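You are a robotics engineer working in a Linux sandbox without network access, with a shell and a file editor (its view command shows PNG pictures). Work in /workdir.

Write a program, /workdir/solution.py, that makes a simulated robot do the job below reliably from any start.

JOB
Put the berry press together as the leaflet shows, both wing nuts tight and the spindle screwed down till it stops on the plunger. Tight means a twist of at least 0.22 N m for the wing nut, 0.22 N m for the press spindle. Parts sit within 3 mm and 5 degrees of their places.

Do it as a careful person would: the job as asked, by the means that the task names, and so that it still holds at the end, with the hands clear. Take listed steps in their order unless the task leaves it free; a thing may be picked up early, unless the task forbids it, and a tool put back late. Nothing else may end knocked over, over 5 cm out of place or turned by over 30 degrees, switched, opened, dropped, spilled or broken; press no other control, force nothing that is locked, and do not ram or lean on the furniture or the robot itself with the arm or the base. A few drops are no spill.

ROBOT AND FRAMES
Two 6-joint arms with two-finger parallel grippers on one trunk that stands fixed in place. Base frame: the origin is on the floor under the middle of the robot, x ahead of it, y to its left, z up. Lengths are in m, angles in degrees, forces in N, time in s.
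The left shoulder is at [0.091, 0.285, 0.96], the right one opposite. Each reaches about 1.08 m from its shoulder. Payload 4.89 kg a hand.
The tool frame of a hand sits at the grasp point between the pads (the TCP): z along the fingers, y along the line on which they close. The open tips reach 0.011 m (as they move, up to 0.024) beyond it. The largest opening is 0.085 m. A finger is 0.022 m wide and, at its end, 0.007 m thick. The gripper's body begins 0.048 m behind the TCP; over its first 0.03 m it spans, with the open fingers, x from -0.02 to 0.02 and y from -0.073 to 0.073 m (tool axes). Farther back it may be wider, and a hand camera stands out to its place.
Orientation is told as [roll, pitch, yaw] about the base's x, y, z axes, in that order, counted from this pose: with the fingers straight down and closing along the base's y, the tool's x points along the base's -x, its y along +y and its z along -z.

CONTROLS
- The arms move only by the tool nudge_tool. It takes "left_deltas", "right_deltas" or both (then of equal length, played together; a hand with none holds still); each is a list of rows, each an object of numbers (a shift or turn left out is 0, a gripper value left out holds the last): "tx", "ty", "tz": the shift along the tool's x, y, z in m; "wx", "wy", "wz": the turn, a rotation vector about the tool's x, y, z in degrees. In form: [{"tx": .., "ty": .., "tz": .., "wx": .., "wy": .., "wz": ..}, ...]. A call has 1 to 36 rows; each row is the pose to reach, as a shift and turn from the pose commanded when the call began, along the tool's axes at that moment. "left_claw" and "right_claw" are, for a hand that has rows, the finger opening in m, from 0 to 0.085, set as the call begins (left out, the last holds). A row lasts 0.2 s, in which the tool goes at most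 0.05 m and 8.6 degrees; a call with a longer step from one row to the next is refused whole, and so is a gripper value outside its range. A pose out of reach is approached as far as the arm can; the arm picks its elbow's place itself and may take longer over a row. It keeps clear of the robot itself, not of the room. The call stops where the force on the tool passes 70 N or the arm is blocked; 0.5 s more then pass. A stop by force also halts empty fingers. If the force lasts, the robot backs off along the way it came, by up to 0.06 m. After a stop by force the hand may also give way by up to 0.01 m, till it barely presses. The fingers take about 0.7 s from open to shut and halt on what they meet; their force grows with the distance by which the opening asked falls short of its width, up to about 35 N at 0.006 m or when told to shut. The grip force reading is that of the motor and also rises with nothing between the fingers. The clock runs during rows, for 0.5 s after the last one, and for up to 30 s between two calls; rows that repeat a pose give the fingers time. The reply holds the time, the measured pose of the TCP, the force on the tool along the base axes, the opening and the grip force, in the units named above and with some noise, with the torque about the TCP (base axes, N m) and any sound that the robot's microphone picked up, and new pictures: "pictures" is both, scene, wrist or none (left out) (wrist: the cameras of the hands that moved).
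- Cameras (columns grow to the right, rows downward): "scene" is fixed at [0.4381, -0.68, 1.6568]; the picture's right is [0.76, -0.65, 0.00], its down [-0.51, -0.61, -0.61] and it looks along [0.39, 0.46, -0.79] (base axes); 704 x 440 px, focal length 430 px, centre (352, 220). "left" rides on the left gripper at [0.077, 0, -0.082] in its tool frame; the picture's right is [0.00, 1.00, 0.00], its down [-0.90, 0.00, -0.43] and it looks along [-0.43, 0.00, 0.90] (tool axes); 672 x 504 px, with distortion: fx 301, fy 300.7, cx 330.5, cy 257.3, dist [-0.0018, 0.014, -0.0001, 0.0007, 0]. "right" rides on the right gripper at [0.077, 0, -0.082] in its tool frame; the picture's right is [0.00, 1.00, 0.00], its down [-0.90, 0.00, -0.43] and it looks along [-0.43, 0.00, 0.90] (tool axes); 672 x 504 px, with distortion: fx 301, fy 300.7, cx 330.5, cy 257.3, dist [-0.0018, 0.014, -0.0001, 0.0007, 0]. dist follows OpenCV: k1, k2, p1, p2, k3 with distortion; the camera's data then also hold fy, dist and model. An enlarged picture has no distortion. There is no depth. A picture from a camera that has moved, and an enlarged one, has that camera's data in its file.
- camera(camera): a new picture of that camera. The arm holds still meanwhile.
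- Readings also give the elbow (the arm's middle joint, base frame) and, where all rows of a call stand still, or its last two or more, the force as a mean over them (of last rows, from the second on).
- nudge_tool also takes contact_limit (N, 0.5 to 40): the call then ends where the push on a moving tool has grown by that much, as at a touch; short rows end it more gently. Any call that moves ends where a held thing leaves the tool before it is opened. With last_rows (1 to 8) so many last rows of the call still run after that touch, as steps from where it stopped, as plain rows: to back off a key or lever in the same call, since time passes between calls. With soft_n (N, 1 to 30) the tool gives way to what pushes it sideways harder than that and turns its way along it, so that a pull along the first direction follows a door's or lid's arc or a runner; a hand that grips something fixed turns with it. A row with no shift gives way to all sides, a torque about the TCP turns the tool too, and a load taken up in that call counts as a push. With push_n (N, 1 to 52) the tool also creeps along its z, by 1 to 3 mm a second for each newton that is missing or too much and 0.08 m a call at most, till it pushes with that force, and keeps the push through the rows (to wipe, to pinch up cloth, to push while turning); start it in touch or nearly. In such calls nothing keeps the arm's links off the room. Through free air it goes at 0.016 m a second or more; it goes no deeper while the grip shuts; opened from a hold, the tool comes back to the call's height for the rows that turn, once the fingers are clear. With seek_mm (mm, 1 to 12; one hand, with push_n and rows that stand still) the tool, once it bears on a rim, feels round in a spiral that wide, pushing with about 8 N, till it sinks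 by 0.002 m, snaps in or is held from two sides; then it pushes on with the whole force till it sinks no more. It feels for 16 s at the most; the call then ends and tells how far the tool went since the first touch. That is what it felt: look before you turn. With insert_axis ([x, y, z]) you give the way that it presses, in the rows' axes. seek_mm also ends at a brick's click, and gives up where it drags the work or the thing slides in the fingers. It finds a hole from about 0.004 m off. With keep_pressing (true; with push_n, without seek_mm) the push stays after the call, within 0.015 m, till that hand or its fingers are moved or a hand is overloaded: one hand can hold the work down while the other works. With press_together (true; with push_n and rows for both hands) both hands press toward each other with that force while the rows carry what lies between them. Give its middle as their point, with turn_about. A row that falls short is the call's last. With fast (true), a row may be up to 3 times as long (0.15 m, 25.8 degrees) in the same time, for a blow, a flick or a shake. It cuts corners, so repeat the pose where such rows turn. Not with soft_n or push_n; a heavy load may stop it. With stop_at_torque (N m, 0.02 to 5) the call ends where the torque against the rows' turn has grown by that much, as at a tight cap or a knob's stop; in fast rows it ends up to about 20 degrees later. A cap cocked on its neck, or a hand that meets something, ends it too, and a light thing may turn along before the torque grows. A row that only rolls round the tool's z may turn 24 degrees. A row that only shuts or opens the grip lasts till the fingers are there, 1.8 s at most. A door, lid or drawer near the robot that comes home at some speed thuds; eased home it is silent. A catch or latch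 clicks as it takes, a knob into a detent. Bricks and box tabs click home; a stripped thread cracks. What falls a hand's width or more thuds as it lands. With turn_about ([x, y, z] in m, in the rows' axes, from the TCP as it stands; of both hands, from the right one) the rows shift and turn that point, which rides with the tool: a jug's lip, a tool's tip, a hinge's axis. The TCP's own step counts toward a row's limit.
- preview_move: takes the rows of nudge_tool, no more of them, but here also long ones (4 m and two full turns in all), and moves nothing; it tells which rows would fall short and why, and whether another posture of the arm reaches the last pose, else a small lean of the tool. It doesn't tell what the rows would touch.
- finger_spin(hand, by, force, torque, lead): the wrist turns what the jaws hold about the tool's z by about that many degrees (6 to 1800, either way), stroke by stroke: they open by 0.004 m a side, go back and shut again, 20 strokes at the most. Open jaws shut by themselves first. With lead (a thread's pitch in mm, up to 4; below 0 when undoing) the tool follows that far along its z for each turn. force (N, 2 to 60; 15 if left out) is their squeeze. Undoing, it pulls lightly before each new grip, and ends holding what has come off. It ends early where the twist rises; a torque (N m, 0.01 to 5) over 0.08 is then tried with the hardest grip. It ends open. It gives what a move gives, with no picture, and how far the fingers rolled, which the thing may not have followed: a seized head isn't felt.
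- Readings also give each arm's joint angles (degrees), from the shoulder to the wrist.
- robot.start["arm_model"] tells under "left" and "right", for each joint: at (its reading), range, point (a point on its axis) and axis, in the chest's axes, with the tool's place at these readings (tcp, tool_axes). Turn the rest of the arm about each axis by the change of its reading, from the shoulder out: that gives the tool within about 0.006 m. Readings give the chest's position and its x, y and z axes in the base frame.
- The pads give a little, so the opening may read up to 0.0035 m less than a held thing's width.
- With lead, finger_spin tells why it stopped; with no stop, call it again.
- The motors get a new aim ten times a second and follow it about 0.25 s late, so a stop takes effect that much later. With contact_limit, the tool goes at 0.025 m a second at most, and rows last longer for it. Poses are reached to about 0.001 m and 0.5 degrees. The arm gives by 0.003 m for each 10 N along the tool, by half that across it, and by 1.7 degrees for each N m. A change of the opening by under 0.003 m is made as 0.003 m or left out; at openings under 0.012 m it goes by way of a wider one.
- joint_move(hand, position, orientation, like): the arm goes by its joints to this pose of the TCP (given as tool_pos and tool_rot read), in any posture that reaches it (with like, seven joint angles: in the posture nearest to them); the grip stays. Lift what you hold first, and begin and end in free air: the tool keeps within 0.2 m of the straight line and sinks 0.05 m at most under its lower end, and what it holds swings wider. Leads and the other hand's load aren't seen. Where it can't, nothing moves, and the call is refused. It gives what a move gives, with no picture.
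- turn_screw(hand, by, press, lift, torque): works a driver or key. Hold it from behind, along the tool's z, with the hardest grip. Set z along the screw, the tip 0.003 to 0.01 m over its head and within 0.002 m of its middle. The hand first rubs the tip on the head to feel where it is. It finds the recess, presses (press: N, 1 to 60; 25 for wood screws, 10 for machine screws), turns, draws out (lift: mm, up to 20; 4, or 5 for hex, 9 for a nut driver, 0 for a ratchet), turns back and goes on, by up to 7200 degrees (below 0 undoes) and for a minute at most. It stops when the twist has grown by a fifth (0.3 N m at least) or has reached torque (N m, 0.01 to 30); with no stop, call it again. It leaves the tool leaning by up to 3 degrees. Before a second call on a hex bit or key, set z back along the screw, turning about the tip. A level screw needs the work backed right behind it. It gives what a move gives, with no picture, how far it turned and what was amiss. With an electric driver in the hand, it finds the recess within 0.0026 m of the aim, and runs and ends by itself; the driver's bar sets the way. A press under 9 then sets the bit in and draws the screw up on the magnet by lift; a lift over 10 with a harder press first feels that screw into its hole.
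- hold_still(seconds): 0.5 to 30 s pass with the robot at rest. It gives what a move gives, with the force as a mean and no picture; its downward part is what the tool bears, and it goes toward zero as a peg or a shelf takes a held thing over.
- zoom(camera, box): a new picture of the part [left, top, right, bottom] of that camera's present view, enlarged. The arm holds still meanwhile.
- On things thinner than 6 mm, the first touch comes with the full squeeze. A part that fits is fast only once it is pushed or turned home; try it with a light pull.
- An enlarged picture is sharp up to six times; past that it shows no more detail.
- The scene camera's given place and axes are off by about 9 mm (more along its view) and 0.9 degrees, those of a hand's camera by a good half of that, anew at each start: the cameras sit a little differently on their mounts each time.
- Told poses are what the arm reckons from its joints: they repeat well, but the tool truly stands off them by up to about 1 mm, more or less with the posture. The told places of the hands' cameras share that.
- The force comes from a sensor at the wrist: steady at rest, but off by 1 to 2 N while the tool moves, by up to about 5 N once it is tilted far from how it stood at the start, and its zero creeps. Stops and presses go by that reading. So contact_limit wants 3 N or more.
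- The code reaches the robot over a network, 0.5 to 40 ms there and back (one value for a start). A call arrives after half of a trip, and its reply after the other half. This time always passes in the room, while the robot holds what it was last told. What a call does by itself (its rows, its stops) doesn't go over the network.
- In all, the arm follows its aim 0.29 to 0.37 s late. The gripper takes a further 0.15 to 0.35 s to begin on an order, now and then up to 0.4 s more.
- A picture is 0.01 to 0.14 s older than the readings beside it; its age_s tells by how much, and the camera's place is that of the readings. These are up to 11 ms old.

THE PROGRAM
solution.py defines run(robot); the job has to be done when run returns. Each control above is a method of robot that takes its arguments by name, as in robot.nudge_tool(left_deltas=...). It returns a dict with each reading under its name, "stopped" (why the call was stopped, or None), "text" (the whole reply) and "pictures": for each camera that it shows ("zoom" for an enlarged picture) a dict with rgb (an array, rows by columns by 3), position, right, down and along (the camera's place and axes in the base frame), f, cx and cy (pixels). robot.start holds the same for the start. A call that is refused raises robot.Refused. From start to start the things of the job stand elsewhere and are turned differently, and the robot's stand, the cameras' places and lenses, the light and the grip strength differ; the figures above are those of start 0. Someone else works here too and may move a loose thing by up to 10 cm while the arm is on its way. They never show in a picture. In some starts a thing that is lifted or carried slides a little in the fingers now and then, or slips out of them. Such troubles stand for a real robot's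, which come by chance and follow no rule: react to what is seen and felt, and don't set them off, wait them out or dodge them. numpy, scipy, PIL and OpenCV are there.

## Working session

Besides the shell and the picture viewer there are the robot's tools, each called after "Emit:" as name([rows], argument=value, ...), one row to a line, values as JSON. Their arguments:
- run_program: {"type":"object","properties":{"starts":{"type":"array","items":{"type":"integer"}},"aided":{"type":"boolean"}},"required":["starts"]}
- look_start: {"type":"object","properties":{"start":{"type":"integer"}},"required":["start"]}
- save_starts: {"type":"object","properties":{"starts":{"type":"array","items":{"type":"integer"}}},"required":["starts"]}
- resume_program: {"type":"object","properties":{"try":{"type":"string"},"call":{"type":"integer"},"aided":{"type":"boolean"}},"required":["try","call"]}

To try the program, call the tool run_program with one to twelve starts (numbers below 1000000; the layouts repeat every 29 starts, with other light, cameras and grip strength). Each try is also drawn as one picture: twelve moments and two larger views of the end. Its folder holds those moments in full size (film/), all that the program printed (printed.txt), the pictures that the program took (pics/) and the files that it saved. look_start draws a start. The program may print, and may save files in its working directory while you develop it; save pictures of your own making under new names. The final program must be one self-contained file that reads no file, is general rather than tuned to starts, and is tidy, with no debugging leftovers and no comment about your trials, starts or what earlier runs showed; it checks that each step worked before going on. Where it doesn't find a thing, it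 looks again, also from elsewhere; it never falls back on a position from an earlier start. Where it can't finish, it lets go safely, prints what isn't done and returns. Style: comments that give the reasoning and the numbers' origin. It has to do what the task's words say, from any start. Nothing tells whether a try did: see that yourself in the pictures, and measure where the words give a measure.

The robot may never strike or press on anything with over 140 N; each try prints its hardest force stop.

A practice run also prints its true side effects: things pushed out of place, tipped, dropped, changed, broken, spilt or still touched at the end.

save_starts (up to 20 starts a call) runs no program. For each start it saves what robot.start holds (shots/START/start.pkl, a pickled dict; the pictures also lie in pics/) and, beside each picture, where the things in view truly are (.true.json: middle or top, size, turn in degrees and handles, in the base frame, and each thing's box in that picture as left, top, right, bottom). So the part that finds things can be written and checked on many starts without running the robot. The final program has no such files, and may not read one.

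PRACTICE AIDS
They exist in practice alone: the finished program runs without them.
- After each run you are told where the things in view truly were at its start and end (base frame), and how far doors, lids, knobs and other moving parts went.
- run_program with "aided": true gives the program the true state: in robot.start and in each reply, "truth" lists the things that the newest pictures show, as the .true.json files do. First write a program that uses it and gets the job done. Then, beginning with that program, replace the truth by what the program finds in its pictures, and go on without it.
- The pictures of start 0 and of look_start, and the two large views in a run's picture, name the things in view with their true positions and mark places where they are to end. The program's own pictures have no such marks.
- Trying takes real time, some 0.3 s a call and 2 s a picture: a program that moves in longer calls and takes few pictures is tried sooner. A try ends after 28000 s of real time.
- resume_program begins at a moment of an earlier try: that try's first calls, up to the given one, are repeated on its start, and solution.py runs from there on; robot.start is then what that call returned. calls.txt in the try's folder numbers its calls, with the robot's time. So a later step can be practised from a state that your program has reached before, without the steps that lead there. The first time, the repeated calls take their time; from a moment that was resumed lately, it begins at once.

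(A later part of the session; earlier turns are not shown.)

```bash
cd /workdir; ls; wc -l src/*; cat src/p0_dev.py src/p1*.py src/p2*.py
```

```text
dev
pics
runs
shots
solution.py
src
src_old
start0
v
   39 src/p0_dev.py
  172 src/p1_geo.py
   68 src/p2_parts.py
  193 src/p3_view.py
   99 src/p4_map.py
  194 src/p5_arm.py
  183 src/p6_bench.py
  283 src/p7_hand.py
  399 src/p8_job.py
 1630 total
import pickle, time  #dev
T0 = time.time(); NPIC = [0]  #dev
def log(*a):  #dev
    np.set_printoptions(precision=2, suppress=True, linewidth=200)  #dev
    with open('log.txt', 'a') as f: print(*a, file=f)  #dev
def show(T): return np.r_[T[:3, 3] * 1000, rotvec(T)].round(1)  #dev
def log_arm(arm, T, claw, options):  #dev
    r = arm.reply  #dev
    log('  ', arm.side[0], '#%d' % arm.robot.n, 't%.0f' % r['t'], (arm.pose[:3, 3] * 1000).round(1), 'err', ((arm.pose - T)[:3, 3] * 1000).round(1), rotvec(arm.pose @ inv(T)).round(1), 'F', arm.force.round(1), 'Tz %.3f' % arm.torque[2], 'w %.1f' % (arm.width * 1000), '' if claw is None else 'c%.0f' % (claw * 1000), options or '', (r['stopped'] or '').split(';')[0].split(': ')[-1], r.get('sound', ''))  #dev
def keep(arm, picture, view):  #dev
    NPIC[0] += 1; view.n = NPIC[0]  #dev
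    p = {k: v for k, v in picture.items() if k != 'rgb'}  #dev
    p.update(jpg=cv2.imencode('.jpg', picture['rgb'][:, :, ::-1], [1, 97, cv2.IMWRITE_JPEG_SAMPLING_FACTOR, cv2.IMWRITE_JPEG_SAMPLING_FACTOR_444])[1], tool=arm.pose, width=arm.width, mount=arm.mount, wood=arm.wood, side=arm.side)  #dev
    with open('views.pkl', 'ab') as f: pickle.dump(p, f)  #dev
import traceback, base64  #dev
STATE = None  #dev
class Counted:  #dev
    def __init__(self, robot): self.r, self.n, self.start, self.Refused = robot, 0, robot.start, robot.Refused  #dev
    def __getattr__(self, k):  #dev
        def f(**a):  #dev
            self.n += 1; r = getattr(self.r, k)(**a)  #dev
            if r.get('truth'): pickle.dump((self.n, NPIC[0] + 1, r['truth']), open('truth.pkl', 'ab'))  #dev
            return r  #dev
        return f  #dev
def skip(job, robot, k):  #dev
    models = dict(PAN=PAN, RACK=RACK, HOOP=HOOP, PLUNGER=PLUNGER, BAR=BAR, NUT=NUT, SPINDLE=SPINDLE, STAVE=STAVE, SPINDLE_BLOCK=SPINDLE_BLOCK)  #dev
    arms = dict(left=job.left, right=job.right)  #dev
    if STATE:  #dev
        st = pickle.loads(base64.b64decode(STATE))  #dev
        if k < st['k']: return True  #dev
        if k == st['k']:  #dev
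            robot.n = st['n']; job.__dict__.update(st['job']); job.busy = arms[st['busy']]  #dev
            def mk(d): s = Solid.__new__(Solid); s.__dict__.update(d); return s  #dev
            job.things = {n: (models[s] if isinstance(s, str) else [mk(d) for d in s], T) for n, (s, T) in st['things'].items()}  #dev
            for n, a in arms.items(): a.__dict__.update(st[n])  #dev
    st = dict(k=k, n=robot.n, busy=job.busy.side, job={a: b for a, b in job.__dict__.items() if a not in ('left', 'right', 'busy', 'things')},  #dev
              things={n: (next((m for m in models if models[m] is s), None) or [d.__dict__ for d in s], T) for n, (s, T) in job.things.items()},  #dev
              **{n: {a: b for a, b in arm.__dict__.items() if a not in ('robot', 'reply')} for n, arm in arms.items()})  #dev
    pickle.dump(st, open(f'state{k}.pkl', 'wb')); log('STEP', k, 'call', robot.n, 'real %.0f' % (time.time() - T0))  #dev
"""Assembles the berry press in the leaflet's order: staves, top hoop, plunger, crossbar, wing nuts, spindle.

All parts are found with the hand cameras: first by colour, then by fitting a solid model of the part to its
edges. The right hand builds; the left hand brings it what lies beyond its reach. Units are m, N and degrees.
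"""
from collections import namedtuple
from functools import lru_cache
from itertools import islice, product

import cv2
import numpy as np
from scipy.optimize import least_squares
from scipy.spatial.transform import Rotation

MM = 0.001
X, Y, UP = np.eye(3)


class Trouble(Exception):
    """A step has failed and could not be put right."""


class Slipped(Trouble):
    """The part has left the fingers."""


# ------------------------------------------------------------------------------------------------ poses and solids

def unit(v):
    return v / (np.linalg.norm(v, axis=-1, keepdims=True) + 1e-12)


def wrap(angle, period=360.0):
    return (angle + period / 2) % period - period / 2


def pose(at=(0, 0, 0), turn=(0, 0, 0)):
    """A 4 x 4 pose from a place and a rotation vector or matrix."""
    T = np.eye(4)
    T[:3, :3] = turn if np.ndim(turn) == 2 else Rotation.from_rotvec(turn, degrees=True).as_matrix()
    T[:3, 3] = at
    return T


def spin(angle):
    return pose(turn=angle * UP)


def shifted(T, by):
    return pose(T[:3, 3] + by, T[:3, :3])


def inv(T):
    return pose(-T[:3, :3].T @ T[:3, 3], T[:3, :3].T)


def carry(T, points):
    return np.asarray(points) @ T[:3, :3].T + T[:3, 3]


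def rotvec(T):
    return Rotation.from_matrix(T[:3, :3]).as_rotvec(degrees=True)


def bearing(v):
    return np.degrees(np.arctan2(v[1], v[0]))


def toward(angle):
    return np.array([np.cos(np.radians(angle)), np.sin(np.radians(angle)), 0.0])


def angle_between(a, b):
    return np.degrees(np.arccos(np.clip(unit(a) @ unit(b), -1, 1)))


def flat_distance(a, b):
    return np.linalg.norm(np.asarray(a)[..., :2] - np.asarray(b)[..., :2], axis=-1)


DOWN = pose(turn=180 * Y)                                   # the tool at roll, pitch and yaw 0
ALONG_X = pose(turn=np.array([Y, UP, X]).T)                 # lays a prism along x; its outline is then (y, z)
ALONG_Y = pose(turn=np.array([X, UP, -Y]).T)                # lays a prism along y; its outline is then (x, z)


class Solid:
    """A convex prism, given in mm. It yields the edges that a camera sees, hides what is behind it and is an obstacle.

    With `taper` its top is smaller than its foot by these factors. A bore only lends its two rims to the picture;
    `hole` is the radius about the z axis within which the solid is no obstacle.
    """

    def __init__(self, outline, low, high, place=np.eye(4), bore=False, taper=1.0, hole=0.0):
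        flat = np.array(outline, float) * MM
        sides = np.roll(flat, -1, 0) - flat
        if sides[0, 0] * sides[1, 1] < sides[0, 1] * sides[1, 0]:
            flat = flat[::-1]
        n = len(flat)
        foot, top = np.c_[flat, np.full(n, low * MM)], np.c_[flat * taper, np.full(n, high * MM)]
        normals = np.vstack([unit(np.cross(np.roll(foot, -1, 0) - foot, top - foot) / MM ** 2), -UP, UP])
        edges = []                                          # rows: point, direction, the two faces, is it a crease
        for i in range(n):
            j = (i + 1) % n
            lines = [(foot[i], foot[j], n, 1), (top[i], top[j], n + 1, 1)]
            for a, b, other, crease in lines + ([] if bore else [(foot[j], top[j], j, n < 12)]):
                count = int(np.clip(np.linalg.norm(b - a) / (1.5 * MM), 1, 14 + np.linalg.norm(b - a) / (12 * MM)))
                edges += [np.r_[a + (b - a) * (k + .5) / count, unit(b - a), i, other, crease] for k in range(count)]
        edges = np.array(edges)
        self.bore, self.hole = bore, hole * MM
        self.corners = carry(place, np.vstack([foot, top]))
        self.normals = normals @ place[:3, :3].T
        self.offsets = (self.corners @ self.normals.T).max(0)
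        self.points, self.tangents = carry(place, edges[:, :3]), edges[:, 3:6] @ place[:3, :3].T
        self.faces, self.crease = edges[:, 6:8].astype(int), edges[:, 8] > 0
        self.low, self.high = self.corners.min(0), self.corners.max(0)

    def edges(self, eye):
        """Points and directions of the creases and the outline that face the eye."""
        front = (self.normals @ eye - self.offsets > 0)[self.faces]
        keep = front[:, 1] if self.bore else np.where(self.crease, front.any(1), front[:, 0] != front[:, 1])
        return self.points[keep], self.tangents[keep]

    def hides(self, points, eye, grow):
        """Whether the line from each point to the eye passes through the solid, grown by `grow`."""
        start = points @ self.normals.T - self.offsets - grow
        end = self.normals @ eye - self.offsets - grow
        cut = start / np.where(abs(start - end) < 1e-12, 1e-12, start - end)
        enter = np.where(start > 0, np.where(end > 0, 2.0, cut), 0.0).max(1)
        leave = np.where((start <= 0) & (end > 0), cut, 1.0).min(1)
        return enter < leave

    def gap(self, points):
        gaps = (points @ self.normals.T - self.offsets).max(1)
        return np.maximum(gaps, self.hole - np.hypot(points[:, 0], points[:, 1])) if self.hole else gaps


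def block(x, y, z, **more):
    """A box; a single number is a full size about zero, a pair a range."""
    (x0, x1), (y0, y1), (z0, z1) = (r if np.ndim(r) else (-r / 2, r / 2) for r in (x, y, z))
    return Solid([(x0, y0), (x1, y0), (x1, y1), (x0, y1)], z0, z1, **more)


def rod(radius, low, high, x=0.0, **more):
    count = 24 if radius < 10 else 48 if radius < 50 else 72
    a = np.arange(count) * 2 * np.pi / count
    return Solid(np.c_[x + radius * np.cos(a), radius * np.sin(a)], low, high, **more)


def hidden(points, eye, things, grow):
    """Which points lie behind any of the things, given as pairs of solids and pose."""
    out = np.zeros(len(points), bool)
    for solids, T in things:
        local, local_eye = carry(inv(T), points), carry(inv(T), eye)
        for solid in solids:
            if not solid.bore:
                out |= solid.hides(local, local_eye, grow)
    return out


def least_gap(points, radii, things):
    """The smallest gap between some balls and the things; gaps over 30 mm all count the same."""
    least = 30 * MM
    for solids, T in things:
        local = carry(inv(T), points)
        low, high = local + (radii + least)[:, None], local - (radii + least)[:, None]
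        for solid in solids:
            near = ((low > solid.low) & (high < solid.high)).all(1)
            if near.any() and not solid.bore:
                least = min(least, (solid.gap(local[near]) - radii[near]).min())
    return least


# ------------------------------------------------------------------------------------------------ the parts
# Sizes in mm, triangulated from hand camera pictures. A part's frame lies in the middle of its underside.

POST_X = 97                         # the posts, and the crossbar's holes, from the middle
RING_TOP, PAN_FLOOR, SHOULDER, POST_TOP = 62, 40, 180, 209          # heights over the table
SOCKET_RADIUS = 56.6
RACK_FLOOR, RACK_TOP, SLOT_PITCH = 8, 26, 38
STAVE_LENGTH, HOOP_HEIGHT, PLUNGER_HEIGHT, SPINDLE_LENGTH = 100, 15, 116, 96
BAR_HEIGHT, BOSS_TOP = 14, 26
NUT_RADIUS, NUT_SPAN, WING_TIP = 9, 44, 16.8

WING = [(8, 2.5), (17.9, 7.8), (22, 16.8), (19.3, 23.5), (12, 22.6), (7.7, 13.5)]
POSTS = [rod(r, low, high, x=side * POST_X) for side in (1, -1)
         for r, low, high in ((8, PAN_FLOOR, SHOULDER), (4, SHOULDER, POST_TOP))]
POST_END = [rod(4, SHOULDER + BAR_HEIGHT, POST_TOP - 1.5), rod(4, POST_TOP - 1.5, POST_TOP, taper=0.75)]
PAN = [rod(118, 0, 57), rod(70, 57, RING_TOP), block(20, (-148, -110), (10, 50))] + POSTS
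RACK = [block(5 * SLOT_PITCH + 39, 40, (0, RACK_TOP)), block(5 * SLOT_PITCH + 68, 50, (0, RACK_FLOOR))]
HOOP = [rod(69, 0, HOOP_HEIGHT, hole=46), rod(46, 0, HOOP_HEIGHT, bore=True)]
PLUNGER = [rod(43.6, 0, 15.5), rod(18.8, 15.5, PLUNGER_HEIGHT - 5), rod(19.9, PLUNGER_HEIGHT - 5, PLUNGER_HEIGHT)]
BAR = [block(228, 30, (0, BAR_HEIGHT)), rod(14, BAR_HEIGHT, BOSS_TOP)] + \
      [rod(5, 0, BAR_HEIGHT, x=side * POST_X, bore=True) for side in (1, -1)]
NUT = [rod(NUT_RADIUS, 0, 12.6), rod(4.3, 0, 12.6, bore=True)] + \
      [Solid(np.array(WING) * [side, 1], -2.5, 2.5, place=ALONG_Y) for side in (1, -1)]
HANDLE = pose([0, 0, (SPINDLE_LENGTH - 9) * MM]) @ ALONG_X
SPINDLE = [rod(7, 0, SPINDLE_LENGTH - 22.5), rod(11, SPINDLE_LENGTH - 22.5, SPINDLE_LENGTH),
           rod(4, -22, 22, place=HANDLE), rod(7.5, 22, 46, place=HANDLE), rod(7.5, -46, -22, place=HANDLE)]
SPINDLE_FOOT = 9                    # the spindle's tip over the table as it stands in its block
SPINDLE_BLOCK = [block(52, 52, (0, 45))]


def stave(place=np.eye(4)):
    return [block(12, 22, (0, STAVE_LENGTH - 3), place=place),
            block(12, 22, (STAVE_LENGTH - 3, STAVE_LENGTH), place=place, taper=(8 / 12, 18 / 22))]


def slot(k):
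    return pose([(k - 2.5) * SLOT_PITCH * MM, 0, RACK_FLOOR * MM])


def socket(k):
    return spin(30 * k) @ pose([SOCKET_RADIUS * MM, 0, PAN_FLOOR * MM])


STAVE = stave()
FULL_RACK = RACK + [solid for k in range(6) for solid in stave(slot(k))]


def tip_reach(opening):
    """How far the fingertips reach beyond the TCP: they swing on links of 57 mm."""
    return 24 * MM - 57 * MM * (1 - np.cos(np.arcsin(max(opening / 2 - 5 * MM, 0) / (57 * MM))))


@lru_cache(maxsize=None)
def gripper(opening_mm):
    """The hand in its tool frame: pads, pad carriers, links, palm, body, cable box and camera."""
    half, tip = opening_mm / 2, tip_reach(opening_mm * MM) / MM
    elbow = min(61 + half / 2, 74)
    solids = []
    for side in (1, -1):
        link = np.array([(half, tip - 38), (half + 14, tip - 38), (half + 27, tip - 44), (elbow, -64), (elbow, -76),
                         (6, -88)]) * [side, 1]
        solids += [block(22, sorted((side * half, side * (half + 7))), (tip - 38, tip)),
                   block(19, sorted((side * (half + 7), side * (half + 14))), (tip - 45, tip - 7)),
                   Solid(cv2.convexHull(link.astype('f4'))[:, 0], -19, 19, place=ALONG_X)]
    return solids + [block(40, 86, (-100, -48)), rod(38, -190, -98), block((-56, -30), 36, (-124, -84)),
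                     block((62, 101), 32, (-121, -85))]
```

```bash
cd /workdir; cat src/p3*.py src/p4*.py
```

```text
# ------------------------------------------------------------------------------------------------ seeing

MOUNT_DOUBT = [4 * MM, 4 * MM, 9 * MM, 0.6, 0.6, 0.6]       # how far a camera may sit off its told place


class View:
    """One picture of a hand camera, with the hand that shows in it."""

    def __init__(self, picture, hand, mount, wood=None):
        self.rgb, self.hand, self.wood = picture['rgb'], hand, wood
        axes = Rotation.from_matrix(np.array([picture[k] for k in ('right', 'down', 'along')]).T).as_matrix()
        self.told = pose(picture['position'], axes)
        self.focal = np.array([picture['f'], picture.get('fy', picture['f'])])
        self.centre = np.array([picture['cx'], picture['cy']]) - 0.5    # told from the pixel's corner
        self.lens = np.array(picture.get('dist', np.zeros(5)), float)
        # In logarithms, brightness and colour cast are mere offsets.
        logs = np.log(cv2.GaussianBlur(self.rgb.astype('f4'), (0, 0), 0.9) + 6)
        self.colour = np.dstack([logs[..., 0] - logs[..., 1], logs[..., 1] - logs[..., 2], logs[..., 1]])
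        self.remount(mount)

    def remount(self, mount):
        """Takes the camera's true seat (shift and turn in its own axes) into account."""
        self.pose = self.told @ pose(mount[:3], mount[3:])
        self.eye = self.pose[:3, 3]

    def pixels(self, points):
        local = (points - self.eye) @ self.pose[:3, :3]
        depth = np.maximum(local[..., 2], 1e-3)
        x, y = np.clip(local[..., 0] / depth, -3, 3), np.clip(local[..., 1] / depth, -3, 3)
        k1, k2, p1, p2, _ = self.lens
        r2 = x * x + y * y
        gain = 1 + k1 * r2 + k2 * r2 * r2
        return np.stack([x * gain + 2 * p1 * x * y + p2 * (r2 + 2 * x * x),
                         y * gain + 2 * p2 * x * y + p1 * (r2 + 2 * y * y)], -1) * self.focal + self.centre

    def inside(self, pixels):
        return ((pixels > 4) & (pixels < np.array(self.rgb.shape[1::-1]) - 5)).all(-1)

    def pixel_size(self, point):
        return np.linalg.norm(point - self.eye) / self.focal[0]

    def across(self, points, tangents):
        """Where edges lie in the picture, and the direction across them."""
        at = self.pixels(points)
        along = unit(self.pixels(points + 1e-4 * tangents) - at)
        return at, np.stack([along[..., 1], -along[..., 0]], -1)

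    def tone(self, name):
        """0 to 1 for each pixel: table, red paint, bare metal or oak, told by how its hue differs from the table's."""
        red, yellow = (self.colour[..., :2] - self.wood).transpose(2, 0, 1)
        ramp = lambda value, low, high: np.clip((value - low) / (high - low), 0, 1)
        if name == 'table':
            return ramp(-np.hypot(red, yellow / 1.8), -0.12, -0.06)
        if name == 'red':
            return ramp(red, 0.35, 0.55)
        if name == 'metal':
            return ramp(-yellow, 0.08, 0.18) * ramp(-red, -0.03, 0.04)
        return ramp(red, 0.05, 0.14) * ramp(-red, -0.5, -0.38)


def sample(image, pixels):
    pixels = pixels.astype('f4')
    return cv2.remap(image, pixels[..., 0], pixels[..., 1], cv2.INTER_LINEAR, borderMode=cv2.BORDER_REPLICATE)


def visible_edges(view, solids, T, others=()):
    """The edges of a part at pose T that show in a view, in the part's frame."""
    eye = carry(inv(T), view.eye)
    points, tangents = (np.vstack(a) for a in zip(*(s.edges(eye) for s in solids)))
    keep = ~hidden(points + 0.5 * MM * unit(eye - points), eye, [(solids, np.eye(4))], -0.1 * MM)
    points, tangents = points[keep], tangents[keep]
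    world = carry(T, points)
    keep = view.inside(view.pixels(world)) & ~hidden(world, view.eye, [view.hand, *others], 1 * MM)
    return points[keep], tangents[keep]


def contrast(change, signed):
    """The size of a step in colour across an edge; if `signed`, only a red that is brighter on its right counts."""
    return np.maximum(-change @ [1, 0, 1], 0) if signed else np.linalg.norm(change * [1.5, 1.5, 1], axis=-1)


def seek_edges(view, points, tangents, reach, signed):
    """Looks across each expected edge, `reach` pixels either way, for the clearest step in colour."""
    at, normal = view.across(points, tangents)
    along = np.stack([-normal[:, 1], normal[:, 0]], -1)
    steps = np.arange(-np.ceil(reach) - 1.5, np.ceil(reach) + 1.6, 0.5)
    line = at[:, None] + steps[:, None] * normal[:, None]
    profile = sum(sample(view.colour, line + k * along[:, None]) for k in (-2, 0, 2)) / 3
    slope = contrast(profile[:, 2:] - profile[:, :-2], signed)
    steps = steps[1:-1]
    peak = (slope[:, 1:-1] >= slope[:, :-2]) & (slope[:, 1:-1] > slope[:, 2:])
    merit = np.where(peak, np.sqrt(slope[:, 1:-1]) * np.exp(-0.5 * (steps[1:-1] / reach) ** 2), 0)
    best, rows = merit.argmax(1) + 1, np.arange(len(at))
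    before, top, after = (slope[rows, best + k] for k in (-1, 0, 1))
    offset = steps[best] + 0.25 * (before - after) / np.minimum(before - 2 * top + after, -1e-9)
    # The grain of the picture makes slopes of up to about 0.012 a pixel.
    return at + normal * offset[:, None], normal, (merit.max(1) > 0) & (top > 0.015)


def nudged(T, step, axes):
    """T shifted and turned about its own origin by six numbers that count along `axes`."""
    return pose(T[:3, 3] + axes @ step[:3], pose(turn=axes @ step[3:6])[:3, :3] @ T[:3, :3])


def fit_edges(views, edges_of, guess, doubt, axes=np.eye(3), reach=2 * MM, mount=None, signed=False):
    """Fits a pose to the pictures; `doubt` is how far each of its six numbers may be off (0: it is known).

    With `mount`, the camera's seat is fitted along with it. Gives the pose, the share of the expected edges that
    were found within a pixel of their place, and the seat.
    """
    doubt = np.r_[doubt, np.zeros(6) if mount is None else MOUNT_DOUBT]
    free = np.flatnonzero(doubt)

    def unpack(z):
        step = np.zeros(12)
        step[free] = z * doubt[free]
        if mount is not None:
            for view in views:
                view.remount(mount + step[6:])
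        return nudged(guess, step, axes), step[6:]

    def misses(z):
        T, _ = unpack(z)
        return np.concatenate([((view.pixels(carry(T, points)) - found) * normal).sum(1)
                               for view, points, found, normal in matches])

    z = np.zeros(len(free))
    for share in (1, 0.6, 0.35, 0.2, 0):
        T, _ = unpack(z)
        matches, weights, widths, expected = [], [], [], 0
        for view in views:
            points, tangents = edges_of(view, T)
            if len(points) < 10:
                continue
            size = view.pixel_size(carry(T, points.mean(0)))
            pixels = max(2.5, share * reach / size)
            found, normal, clear = seek_edges(view, carry(T, points), tangents @ T[:3, :3].T, pixels, signed)
            matches.append((view, points[clear], found[clear], normal[clear]))
            # Neighbouring points share their errors: a picture is worth some 30 readings, good to 0.15 mm each.
            weights += [30 / len(points) / max(0.15 * MM / size, 0.4) ** 2] * clear.sum()
            widths += [pixels / 3] * clear.sum()
            expected += len(points)
        if len(weights) < 20:
            return guess, 0.0, mount
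        miss = misses(z)
        slopes = np.array([(misses(z + 0.01 * e) - miss) / 0.01 for e in np.eye(len(z))]).T
        step = np.zeros(len(z))
        for _ in range(5):                                  # least squares that heed far-off points less and less
            weighted = slopes.T * weights / (1 + ((miss + slopes @ step) / widths) ** 2)
            step = -np.linalg.solve(weighted @ slopes + np.eye(len(z)), weighted @ miss + z)
        z = z + step
    quality = (abs(misses(z)) < 1.3).sum() / expected
    T, step = unpack(z)
    return T, quality, None if mount is None else mount + step


def scan_edges(views, edges_of, guesses, shifts, signed=False):
    """Tries each guess at each shift and gives the pose whose edges lie best on those of the pictures."""
    grid = np.linalg.norm(shifts[1] - shifts[0])
    scores = np.zeros((len(guesses), len(shifts)))
    for view in views:
        blur = max(0.8, 0.45 * grid / view.pixel_size(guesses[0][:3, 3]))
        soft = cv2.GaussianBlur(view.colour, (0, 0), blur)
        for i, T in enumerate(guesses):
            points, tangents = edges_of(view, T)
            if len(points) < 10:
                continue
            pick = slice(None, None, 1 + len(points) // 250)
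            points = carry(T, points[pick])
            _, normal = view.across(points, tangents[pick] @ T[:3, :3].T)
            at, span = view.pixels(points + shifts[:, None]), normal * 1.3 * blur
            step = contrast(sample(soft, at + span) - sample(soft, at - span), signed)
            scores[i] += (step / (step + 0.15)).mean(1)         # a faint edge counts nearly as much as a strong one
    i, j = np.unravel_index(scores.argmax(), scores.shape)
    return shifted(guesses[i], shifts[j])


def square(span, step, a=X, b=Y):
    ticks = np.arange(-round(span / step), round(span / step) + 1) * step
    return np.array([s * a + t * b for s in ticks for t in ticks])


def ring_edges(view, T, others=(), posts=POSTS):
    """The top edges of the pan's twelve-sided ring of sockets: the sharpest mark that the pan has."""
    lines = [((a, t * a, RING_TOP), side * Y) for a, side in ((46.15, 1), (48.3, -1), (64.95, 1), (68.1, -1))
             for t in np.linspace(-.2, .2, 5)]
    lines += [((r, side * 12.8, RING_TOP), -side * X) for r in (54, 57, 60) for side in (1, -1)]
    points, tangents = (np.vstack([carry(spin(30 * k), a) for k in range(12)]) for a in zip(*lines))
    world = carry(T, points * MM)
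    keep = view.inside(view.pixels(world)) & ~hidden(world, view.eye, [view.hand, (posts, T), *others], 1 * MM)
    return points[keep] * MM, tangents[keep]


# ------------------------------------------------------------------------------------------------ finding by colour

CELL = 2 * MM
MAP_X, MAP_Y = np.arange(0.50, 1.20, CELL), np.arange(-1.0, 0.70, CELL)     # all that the two arms can reach
MAP = np.stack(np.meshgrid(MAP_X, MAP_Y, [0.0], indexing='ij'), -1)[:, :, 0]


def clear_of_hand(view):
    """1 where a picture shows the room, 0 where it shows the hand."""
    mask = np.ones(view.rgb.shape[:2], 'f4')
    solids, T = view.hand
    for solid in solids:
        hull = cv2.convexHull(view.pixels(carry(T, solid.corners)).astype('i4'))
        cv2.fillConvexPoly(mask, hull, 0)
    return cv2.erode(mask, np.ones((15, 15)))


def wood_colour(views, table):
    """The table's hue to this camera: it is what most of the surface in reach shows."""
    hues = []
    for view in views:
        at = view.pixels(MAP[75:275:5, 125:725:5] + table * UP)
        hues.append(sample(view.colour, at)[view.inside(at) & (sample(clear_of_hand(view), at) > 0.5)][:, :2])
    hues = np.vstack(hues)
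    return np.median(hues[(hues[:, 0] < 0.6) & (hues[:, 1] > 0.25)], 0)


def plan_view(views, tone, height):
    """The tone that the views agree on at one height, as a map; things at other heights smear out.

    With no tone, the map tells what was seen at all.
    """
    total, weight = np.zeros(MAP.shape[:2], 'f4'), np.full(MAP.shape[:2], 1e-3, 'f4')
    for view in views:
        at = view.pixels(MAP + height * UP)
        steep = -unit(MAP + height * UP - view.eye)[..., 2]
        share = view.inside(at) * sample(clear_of_hand(view), at) * steep ** 4
        total += share * (sample(view.tone(tone), at) if tone else 1)
        weight += share
    return total / weight


def stencil(inner, outer, size, yaw=0.0):
    """A filter that gives the mean tone on a shape less that around it; both are tests of x and y in mm."""
    ticks = np.arange(-size // 2, size // 2 + 1) * CELL / MM
    a, b = np.meshgrid(ticks, ticks, indexing='ij')
    c, s, _ = toward(yaw)
    x, y = c * a + s * b, c * b - s * a
    on, off = inner(x, y), outer(x, y) & ~inner(x, y)
    return (on / on.sum() - off / off.sum()).astype('f4')


def disc(radius, hole=0.0):
    return lambda x, y: (np.hypot(x, y) <= radius) & (np.hypot(x, y) >= hole)


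def best_match(chart, inner, outer, size, yaws=(0,), allowed=True):
    """Where a shape fits a map best: its score, and a pose at height 0."""
    best = (-1.0, np.eye(4))
    for yaw in yaws:
        scores = np.where(allowed, cv2.filter2D(chart, -1, stencil(inner, outer, size, yaw)), -1)
        cell = np.unravel_index(scores.argmax(), scores.shape)
        if scores[cell] > best[0]:
            best = (scores[cell], pose(MAP[cell], yaw * UP))
    return best


def stave_row(x, y):
    return (abs(x) < 3 * SLOT_PITCH) & (abs(x % SLOT_PITCH - SLOT_PITCH / 2) < 6) & (abs(y) < 11)


# For each part: its tone, the heights in mm at which that shows, its shape, its surround, the reach of both, the
# turns to try, and the least score that counts.
LOOKS = {
    'pan': ('red', [55], disc(116), disc(135), 135, [0], 0.45),
    'crossbar': ('red', [BAR_HEIGHT], lambda x, y: (abs(x) < 114) & (abs(y) < 15) & (np.hypot(x, y) > 14),
                 lambda x, y: (abs(x) < 130) & (abs(y) < 30), 135, range(0, 180, 3), 0.4),
    'hoop': ('metal', [HOOP_HEIGHT], disc(69, 46), disc(80, 35), 80, [0], 0.35),
    'plunger': ('metal', [PLUNGER_HEIGHT], disc(20), disc(34), 35, [0], 0.35),
    'spindle': ('metal', [60, 75, SPINDLE_FOOT + SPINDLE_LENGTH], disc(9), disc(22), 25, [0], 0.15),
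    'wing nut': ('metal', [NUT_RADIUS + 3], disc(17), disc(36), 40, [0], 0.15),
    'rack': ('oak', [70, 100], stave_row, lambda x, y: (abs(x) < 140) & (abs(y) < 24), 145, range(84, 97, 2), 0.15),
}


def spot(views, name, table, allowed=True):
    """The rough pose of a part that stands on the table, or None."""
    tone, heights, inner, outer, size, yaws, least = LOOKS[name]
    chart = np.mean([plan_view(views, tone, table + h * MM) for h in heights], 0).astype('f4')
    score, T = best_match(chart, inner, outer, size, yaws, allowed)
    spot.score = score  #dev
    return shifted(T, table * UP) if score > least else None


def away_from(*places):
    """The map's cells outside the given circles (pose, radius in mm)."""
    return np.all([flat_distance(MAP, T[:3, 3]) > radius * MM for T, radius in places], 0)
```

```bash
cd /workdir; cat src/p5*.py src/p6*.py
```

```text
# ------------------------------------------------------------------------------------------------ the arms

ROW_KEYS = ('tx', 'ty', 'tz', 'wx', 'wy', 'wz')
ROW_SHIFT, ROW_TURN, ROW_ROLL = 35 * MM, 8.0, 20.0          # a little under what a row may do
CAMERA = pose(np.array([76.88, -0.1, -81.56]) * MM, np.array([Y, [-.902, 0, -.431], [-.431, 0, .902]]).T)
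UPPER_ARM, FOREARM, WRIST_SIDE, WRIST_AHEAD, WRIST_TO_TCP = 0.425, 0.392, 0.134, 0.1, 0.242    # from arm_model
STRETCH = 0.807                     # shoulder to wrist with the elbow still bent by 18 degrees
ROLL_LIMIT = 168                    # the last joint stops at 172


def leaned(yaw, lean=0.0, heading=0.0):
    """A tool orientation: turned by yaw, then with the fingers swung by `lean` toward the bearing `heading`."""
    return pose(turn=lean * toward(heading - 90)) @ spin(yaw) @ DOWN


def skin(solids, spacing=5 * MM):
    """Points all over some solids, for clearance checks."""
    points = []
    for solid in solids:
        ticks = [np.arange(low + MM, high, 2 * spacing) for low, high in zip(solid.low, solid.high)]
        grid = np.stack(np.meshgrid(*ticks), -1).reshape(-1, 3)
        points += [solid.corners, solid.points, grid[abs(solid.gap(grid) + spacing) < spacing]]
    points = np.vstack(points)
    return points[np.unique(np.round(points / spacing), axis=0, return_index=True)[1]]


@lru_cache(maxsize=None)
def hand_skin(opening_mm):
    return np.vstack([skin(gripper(opening_mm)[:6], 4 * MM), skin(gripper(opening_mm)[6:], 7 * MM)])


class Arm:
    """One arm: what it can reach, its motions and its camera."""

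    def __init__(self, robot, side):
        self.robot, self.side = robot, side
        self.sign = 1 if side == 'right' else -1
        self.base = np.array([0.06, -0.42 * self.sign, robot.start['chest position'][2]])
        self.mount, self.wood, self.biases = np.zeros(6), None, []
        self.level = 0.0                    # added to all heights, so that both arms agree about the table's
        self.read(robot.start)
        self.aim = self.pose                # the pose last commanded

    def read(self, reply):
        value = lambda name: np.array(reply[f'{self.side}_{name}'], float)
        turn = Rotation.from_euler('xyz', value('tool_rot'), degrees=True).as_matrix()
        self.told = pose(value('tool_pos'), turn) @ DOWN
        self.width, self.force, self.torque = float(value('width')), value('ft_force'), value('wrist_torque')
        self.stopped = reply['stopped']
        self.reply = reply  #dev

    @property
    def pose(self):
        """The tool's pose; its told place is off by up to 1 mm against the steadier one told with the pictures."""
        return shifted(self.told, (np.mean(self.biases, 0) if self.biases else 0) + self.level * UP)

    def heading(self, point):
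        return bearing(point - self.base)

    def wrist(self, at, fingers):
        """The direction of the arm's plane, the wrist's outer joint, and the axis of that joint."""
        outer = at - WRIST_TO_TCP * fingers
        aside = np.degrees(np.arcsin(min(1.0, WRIST_SIDE / flat_distance(outer, self.base))))
        ahead = toward(self.heading(outer) - self.sign * aside)
        return ahead, outer, unit(np.cross(fingers, np.cross(UP, ahead)))

    def posture(self, T):
        """How far the arm is stretched at a tool pose, and the angle of its last joint."""
        ahead, outer, axis = self.wrist(T[:3, 3], T[:3, 2])
        inner = outer - WRIST_AHEAD * axis - self.base
        roll = np.degrees(np.arctan2(np.cross(axis, T[:3, 0]) @ T[:3, 2], -axis @ T[:3, 0]))
        return np.hypot(inner @ ahead, inner[2]), roll

    def reaches(self, T):
        stretch, roll = self.posture(T)
        ahead, _, axis = self.wrist(T[:3, 3], T[:3, 2])
        # The wrist is singular when the fingers point across the arm's plane.
        return 0.3 < stretch < STRETCH and abs(roll) < ROLL_LIMIT and abs(np.cross(UP, ahead) @ T[:3, 2]) < 0.85

    def rolled(self, at, fingers, roll):
        """The tool pose with the last joint at the angle `roll`."""
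        _, _, axis = self.wrist(at, fingers)
        x = -pose(turn=-roll * fingers)[:3, :3] @ axis
        return pose(at, np.array([x, np.cross(fingers, x), fingers]).T)

    def line(self, a, b, shift=ROW_SHIFT, turn=ROW_TURN):
        """Poses along the straight way from a to b, turning so that the last joint stays inside its range."""
        rolls = self.posture(a)[1], self.posture(b)[1]
        sweep = np.hypot(abs(rolls[1] - rolls[0]) + abs(self.heading(a[:3, 3]) - self.heading(b[:3, 3])),
                         angle_between(a[:3, 2], b[:3, 2]))
        count = int(max(np.linalg.norm(b[:3, 3] - a[:3, 3]) / shift, sweep / turn)) + 1
        mix = lambda u, v, k: u + (v - u) * k / count
        while True:
            poses = [self.rolled(mix(a[:3, 3], b[:3, 3], k), unit(mix(a[:3, 2], b[:3, 2], k)), mix(*rolls, k))
                     for k in range(count + 1)]
            if max(np.linalg.norm(rotvec(inv(u) @ v)) for u, v in zip(poses, poses[1:])) <= turn:
                return poses[1:]
            count += 1 + count // 5

    def body(self, T, opening, load=None):
        """Balls (middles, radii) that cover the hand, its load, the wrist and the forearm."""
        ahead, outer, axis = self.wrist(T[:3, 3], T[:3, 2])
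        inner = outer - WRIST_AHEAD * axis
        root = inner - self.sign * WRIST_SIDE * np.cross(UP, ahead)
        span = min(np.linalg.norm(root - self.base), UPPER_ARM + FOREARM - MM)
        along = (span ** 2 + UPPER_ARM ** 2 - FOREARM ** 2) / (2 * span)
        out = unit(root - self.base)
        elbow = self.base + along * out + np.sqrt(UPPER_ARM ** 2 - along ** 2) * np.cross(out, np.cross(UP, ahead))
        links = np.vstack([np.linspace(a, b, n) for a, b, n in
                           ((outer + 0.04 * T[:3, 2], outer, 2), (outer, inner, 4), (inner, root, 5), (root, elbow, 12))])
        points = hand_skin(round(opening / MM))
        points = carry(T, points if load is None else np.vstack([points, load]))
        return np.vstack([points, links]), np.r_[np.zeros(len(points)), np.full(len(links), 55 * MM)]

    def play(self, poses, claw=None, **options):
        """One call of nudge_tool, a row for each pose."""
        rows, turn = [], np.zeros(3)
        for T in poses:
            step, last = inv(self.aim) @ T, turn
            turn = rotvec(step)
            if np.linalg.norm(turn - last) > 180:           # past half a revolution the turn goes on counting
                turn = turn - 360 * unit(turn)
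            rows.append(dict(zip(ROW_KEYS, map(float, np.r_[step[:3, 3], turn]))))
        call = {f'{self.side}_deltas': rows}
        if claw is not None:
            call[f'{self.side}_claw'] = float(np.clip(claw, 0, 0.085))
        self.read(self.robot.nudge_tool(**call, **options))
        self.aim = self.pose if self.stopped else poses[-1]
        log_arm(self, poses[-1], claw, options)  #dev

    def follow(self, poses, claw=None, **options):
        """Plays any number of poses; tells whether it got through without a stop."""
        poses = poses + poses[-1:]                          # the repeated row lets the arm catch up
        for first in range(0, len(poses), 36):
            self.play(poses[first:first + 36], claw, **options)
            if self.stopped:
                return False
        # Rows count from the pose last commanded, which is not told. Reckoning it from the rows drifts, and the
        # measured pose scatters about it by 0.3 mm: halfway between the two is better than either. A miss far
        # beyond that scatter means that the reckoning was lost while something held the hand.
        miss = inv(self.aim) @ self.pose
        share = 1.0 if np.linalg.norm(miss[:3, 3]) > 1.3 * MM else 0.5
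        self.aim = self.aim @ pose(miss[:3, 3] * share, rotvec(miss) * share)
        return True

    def move(self, T, claw=None, shift=ROW_SHIFT, **options):
        return self.follow(self.line(self.aim, T, shift), claw, **options)

    def settle(self, T, within=0.6 * MM):
        """Closes in on a pose in free air; the joints stick a little, so that may take a few goes."""
        for _ in range(3):
            miss = inv(self.pose) @ T
            if np.linalg.norm(miss[:3, 3]) < within and np.linalg.norm(rotvec(miss)) < 0.6:
                break
            self.move(T)

    def roll(self, by, step=ROW_ROLL, pitch=0.0, **options):
        """Rolls the tool about its fingers, clockwise as seen from the wrist, and follows a thread of that pitch."""
        angles = np.linspace(0, by, int(abs(by) / step) + 2)[1:]
        return self.follow([self.aim @ pose(a / 360 * pitch * UP, a * UP) for a in angles], **options)

    def claw(self, opening):
        """Opens or shuts the fingers; a lone row that stands still lasts till they are there."""
        self.play([self.aim], opening)

    def twist(self):
        """The twist about the vertical. A seated thread makes it chatter, so this is the middle one of five."""
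        readings = []
        for _ in range(5):
            self.read(self.robot.hold_still(seconds=0.5))
            readings.append(self.torque[2])
        log('twist', readings)  #dev
        return np.median(readings)

    def look(self, target=None, radius=None):
        """A picture from where the hand is: the whole view, or enlarged about a ball at `target`."""
        if target is None:
            picture = self.robot.camera(camera=self.side)['pictures'][self.side]
        else:
            x, y, depth = carry(inv(self.pose @ CAMERA @ pose(self.mount[:3], self.mount[3:])), target)
            half = np.clip(301 * radius / depth * np.sqrt(1 + (x * x + y * y) / depth ** 2), 42, 252)
            u = np.clip(330.5 + 301 * x / depth, half * 4 / 3, 672 - half * 4 / 3)
            v = np.clip(257.3 + 301 * y / depth, half, 504 - half)
            box = [int(k) for k in (u - half * 4 / 3, v - half, u + half * 4 / 3, v + half)]
            picture = self.robot.zoom(camera=self.side, box=box)['pictures']['zoom']
        before = self.pose
        self.biases = self.biases[-7:] + [picture['position'] - carry(self.told, CAMERA[:3, 3])]
        self.aim = shifted(self.aim, (self.pose - before)[:3, 3])
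        picture['position'] = picture['position'] + self.level * UP
        view = View(picture, (gripper(round(max(self.width, 0) / MM))[:7], self.pose), self.mount, self.wood)
        keep(self, picture, view)  #dev
        return view


# ------------------------------------------------------------------------------------------------ the bench

class Bench:
    """What is known about the table and the things on it, and how the hands get about among them."""

    def __init__(self, robot):
        self.left, self.right = Arm(robot, 'left'), Arm(robot, 'right')
        self.table, self.top = None, None       # the table's height, and the map's cells that belong to it
        self.things = {}                        # name: (solids, pose)
        self.busy = self.left                   # the arm that is over the table

    def at(self, name):
        return self.things[name][1]

    def others(self, *names):
        return [thing for name, thing in self.things.items() if name not in names]

    def gap(self, arm, T, opening, load=None, ignore=()):
        return least_gap(*arm.body(T, opening, load), self.others(*ignore))

    def free(self, arm, poses, opening, need, load=None, ignore=()):
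        return all(arm.reaches(T) for T in poses) and all(self.gap(arm, T, opening, load, ignore) > need for T in poses)

    def route(self, arm, start, goal, opening, load=None):
        """Rows from start to goal: straight if that is free, else over the lowest height that is; or None."""
        gap = lambda T: self.gap(arm, T, opening, load)
        in_reach = lambda T: arm.posture(T)[0] < STRETCH

        def leg_free(a, b, need):
            return all(arm.posture(T)[0] < STRETCH + 5 * MM and gap(T) > need for T in arm.line(a, b, 8 * MM, 6.0))

        def snug(T):                            # a hand that is close to something may only not come closer
            return min(gap(T) - 1.5 * MM, 12 * MM)

        def exits(T, height, detours):
            """Ways up to a height: straight up as far as the arm reaches, and from there on a slant toward the robot."""
            top = T
            while top[2, 3] < height - 0.1 * MM and in_reach(shifted(top, 5 * MM * UP)):
                top = shifted(top, min(5 * MM, height - top[2, 3]) * UP)
            if not leg_free(T, top, snug(T)):
                return []
            ways = []
            for aside, least in detours:
                way, at = toward(arm.heading(T[:3, 3]) + 180 + aside), [*T[:2, 3], max(height, T[2, 3])]
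                ends = (arm.rolled(at + s * way, T[:3, 2], arm.posture(T)[1]) for s in np.arange(least, 0.25, 5 * MM))
                end = next(filter(in_reach, ends), None)
                if end is not None and leg_free(top, end, snug(top)):
                    ways.append([T, top, end])
            return ways

        near = np.linalg.norm(goal[:3, 3] - start[:3, 3]) < 30 * MM
        if leg_free(start, goal, min(snug(start), snug(goal)) if near else 12 * MM):
            return arm.line(start, goal)
        heights = np.arange(min(start[2, 3], goal[2, 3]) + 30 * MM, arm.base[2] + 0.28, 25 * MM)
        for detours, height in product(([(0, 0)], [(0, 0)] + [(a, 70 * MM) for a in (0, 40, -40, 80, -80)]), heights):
            for rise, fall in product(exits(start, height, detours), exits(goal, height, detours)):
                if leg_free(rise[-1], fall[-1], 18 * MM):
                    corners, rows = rise + fall[::-1], []
                    for a, b in zip(corners, corners[1:]):
                        if not np.allclose(a, b, atol=1e-4):
                            rows += arm.line(a, b) + [b]    # the arm lags and would cut the corner, so it rests a row
                    return rows
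        return None

    def travel(self, arm, goal, opening=None, load=None):
        """Takes the hand to a pose; tells whether there was a free way. Only one arm is over the table at a time."""
        if self.busy not in (arm, None):
            other, self.busy = self.busy, None
            self.park(other)
        self.busy = arm
        wide = max(arm.width, 0) if opening is None else opening
        rows = self.route(arm, arm.aim, goal, wide, load)
        if rows is None:
            log('no route', show(arm.pose), show(goal))  #dev
            return False
        if not arm.follow(rows, opening):
            raise Slipped() if load is not None else Trouble(f'the {arm.side} arm was stopped: {arm.stopped}')
        return True

    def park(self, arm):
        """Takes a hand out of the other's way, to its own side in front of the table."""
        rest = shifted(DOWN, [0.42, -0.62 * arm.sign, arm.base[2] - 0.02])
        if np.linalg.norm((arm.pose - rest)[:3, 3]) > 20 * MM and not self.travel(arm, rest):
            raise Trouble(f'the {arm.side} arm found no way back')

    def survey(self, arm):
        """Two rows of overlapping pictures of the arm's half of the table, from 0.1 m over the shoulders."""
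        views = []
        lanes = np.arange(-0.68, 0, 0.22) if arm is self.right else np.arange(0.44, -0.1, -0.22)
        for x, lean, ys in ((0.72, 0, lanes), (0.80, 15, lanes[::-1])):
            for y in ys:
                goal = shifted(leaned(0, lean), [x, y, arm.base[2] + 0.1])
                if self.travel(arm, goal, 0.085):
                    views.append(arm.look())
        return views

    def chart_table(self, views):
        """The table is the largest patch of wood in sight, and square to the robot; what is large and pale on it is the leaflet."""
        def patches(tone, least_width):
            solid = cv2.morphologyEx((plan_view(views, tone, self.table) > 0.6).astype('u1'), cv2.MORPH_OPEN,
                                     np.ones((round(least_width / CELL),) * 2))
            count, labels = cv2.connectedComponents(solid)
            return [labels == k for k in range(1, count)]

        wood = max(patches('table', 30 * MM), key=np.sum)
        front = np.median(MAP_X[wood.argmax(0)][wood.any(0)])
        right, left = (np.median(MAP_Y[::way][wood[:, ::way].argmax(1)][wood.any(1)]) for way in (1, -1))
        self.top = (MAP[..., 0] > front) & (MAP[..., 1] > right) & (MAP[..., 1] < left)
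        outline = block((front / MM, MAP_X[-1] / MM), (right / MM, left / MM), (-60, 0))
        self.things['table'] = ([outline], pose(self.table * UP))
        inner = cv2.erode(self.top.astype('u1'), np.ones((25, 25))) > 0
        for k, patch in enumerate(patches('metal', 38 * MM)):
            if (patch & inner).sum() * CELL ** 2 > 0.008:
                # The leaflet stands 0.26 m high and leans away; a wall on its foot line is on the safe side.
                hull = cv2.approxPolyDP(cv2.convexHull((MAP[patch & inner][:, :2] / MM).astype('f4')), 4, True)
                self.things[f'leaflet {k}'] = ([Solid(hull[:, 0], 0, 260)], pose(self.table * UP))

    def room(self, *ignore):
        """For each cell of the map, how far it is from the table's edge and from all that stands on the table."""
        vacant = self.top.astype('u1')
        for solids, T in self.others('table', *ignore):
            for solid in solids:
                cells = (carry(T, solid.corners) - MAP[0, 0])[:, 1::-1] / CELL
                cv2.fillConvexPoly(vacant, cv2.convexHull(cells.round().astype('i4')), 0)
        return cv2.distanceTransform(vacant, cv2.DIST_L2, 5) * CELL

    def viewpoint(self, arm, target, distance, yaw, lean, heading):
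        """The tool pose that shows the target 16 degrees over the picture's middle, well clear of the fingers."""
        T = leaned(yaw, lean, heading)
        sight = (T @ CAMERA @ pose(turn=16 * X))[:3, 2]
        return shifted(T, target - distance * sight - carry(T, CAMERA[:3, 3]))

    def viewpoints(self, arm, target, distance):
        """Poses to look at a target from, the steepest first; each from another side than the one before."""
        heading = arm.heading(target)
        for lean in (0, 12, 24, 36, 48):
            for roll in (0, 70, -70, 140, -140):
                for farther in (0, 0.05, 0.1):
                    T = self.viewpoint(arm, target, distance + farther, heading + roll, lean, heading)
                    if self.free(arm, [T], 0.085, 20 * MM):
                        yield T
                        break

    def calibrate(self, arm, edges_of, guess, height, radius, yaws, signed):
        """Finds how the camera sits on the hand, from pictures of one thing from several sides; gives its pose."""
        target = guess[:3, 3] + height * UP
        heading, views, singles = arm.heading(target), [], []
        for roll, lean, aside in ((-150, 0, 0), (-75, 25, -70), (0, 0, 0), (0, 35, 0), (75, 25, 70), (150, 0, 0)):
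            for more, farther in product((0, 10, 20, 30), (0, 0.05)):
                swing = lean * toward(heading + aside) + more * toward(heading)
                T = self.viewpoint(arm, target, 0.26 + farther, heading + roll, np.linalg.norm(swing), bearing(swing))
                if self.free(arm, [T], 0.085, 20 * MM) and self.travel(arm, T, 0.085):
                    view = arm.look(target, radius + 15 * MM)
                    rough = scan_edges([view], edges_of, [guess @ spin(a) for a in yaws], square(24 * MM, 1.5 * MM), signed)
                    T, quality, _ = fit_edges([view], edges_of, rough, [3 * MM] * 3 + [1, 1, 2], signed=signed)
                    log('cal', view.n, show(T), round(quality, 2))  #dev
                    if quality > 0.4:
                        views.append(view)
                        singles.append(T)
                        guess, yaws = pose(guess[:3, 3], spin(bearing(T[:3, 0]))[:3, :3]), (0,)
                    break
        if len(views) < 4:
            raise Trouble(f'the {arm.side} camera could not be calibrated')
        # First make the single fits agree, then fit all edges together.
        marks = [edges_of(view, T)[0][::5] for view, T in zip(views, singles)]
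        shown = [view.pixels(carry(T, points)) for view, T, points in zip(views, singles, marks)]
        scale = np.array([5 * MM] * 3 + [0.01, 0.01, 2] + MOUNT_DOUBT)

        def misses(z):
            T = nudged(guess, z * scale, np.eye(3))
            for view in views:
                view.remount((z * scale)[6:])
            return np.concatenate([(v.pixels(carry(T, p)) - s).ravel() for v, p, s in zip(views, marks, shown)] + [z])

        step = least_squares(misses, np.zeros(12), loss='soft_l1').x * scale
        T, quality, arm.mount = fit_edges(views, edges_of, nudged(guess, step * [1, 1, 1, 0, 0, 1, 0, 0, 0, 0, 0, 0], np.eye(3)),
                                          [3 * MM] * 3 + [0, 0, 1], reach=1 * MM, mount=step[6:], signed=signed)
        log('calibrated', arm.side, show(T), round(quality, 2), arm.mount * [1e3, 1e3, 1e3, 1, 1, 1])  #dev
        if quality < 0.4:
            raise Trouble(f'the {arm.side} camera could not be calibrated')
        return T, views
```

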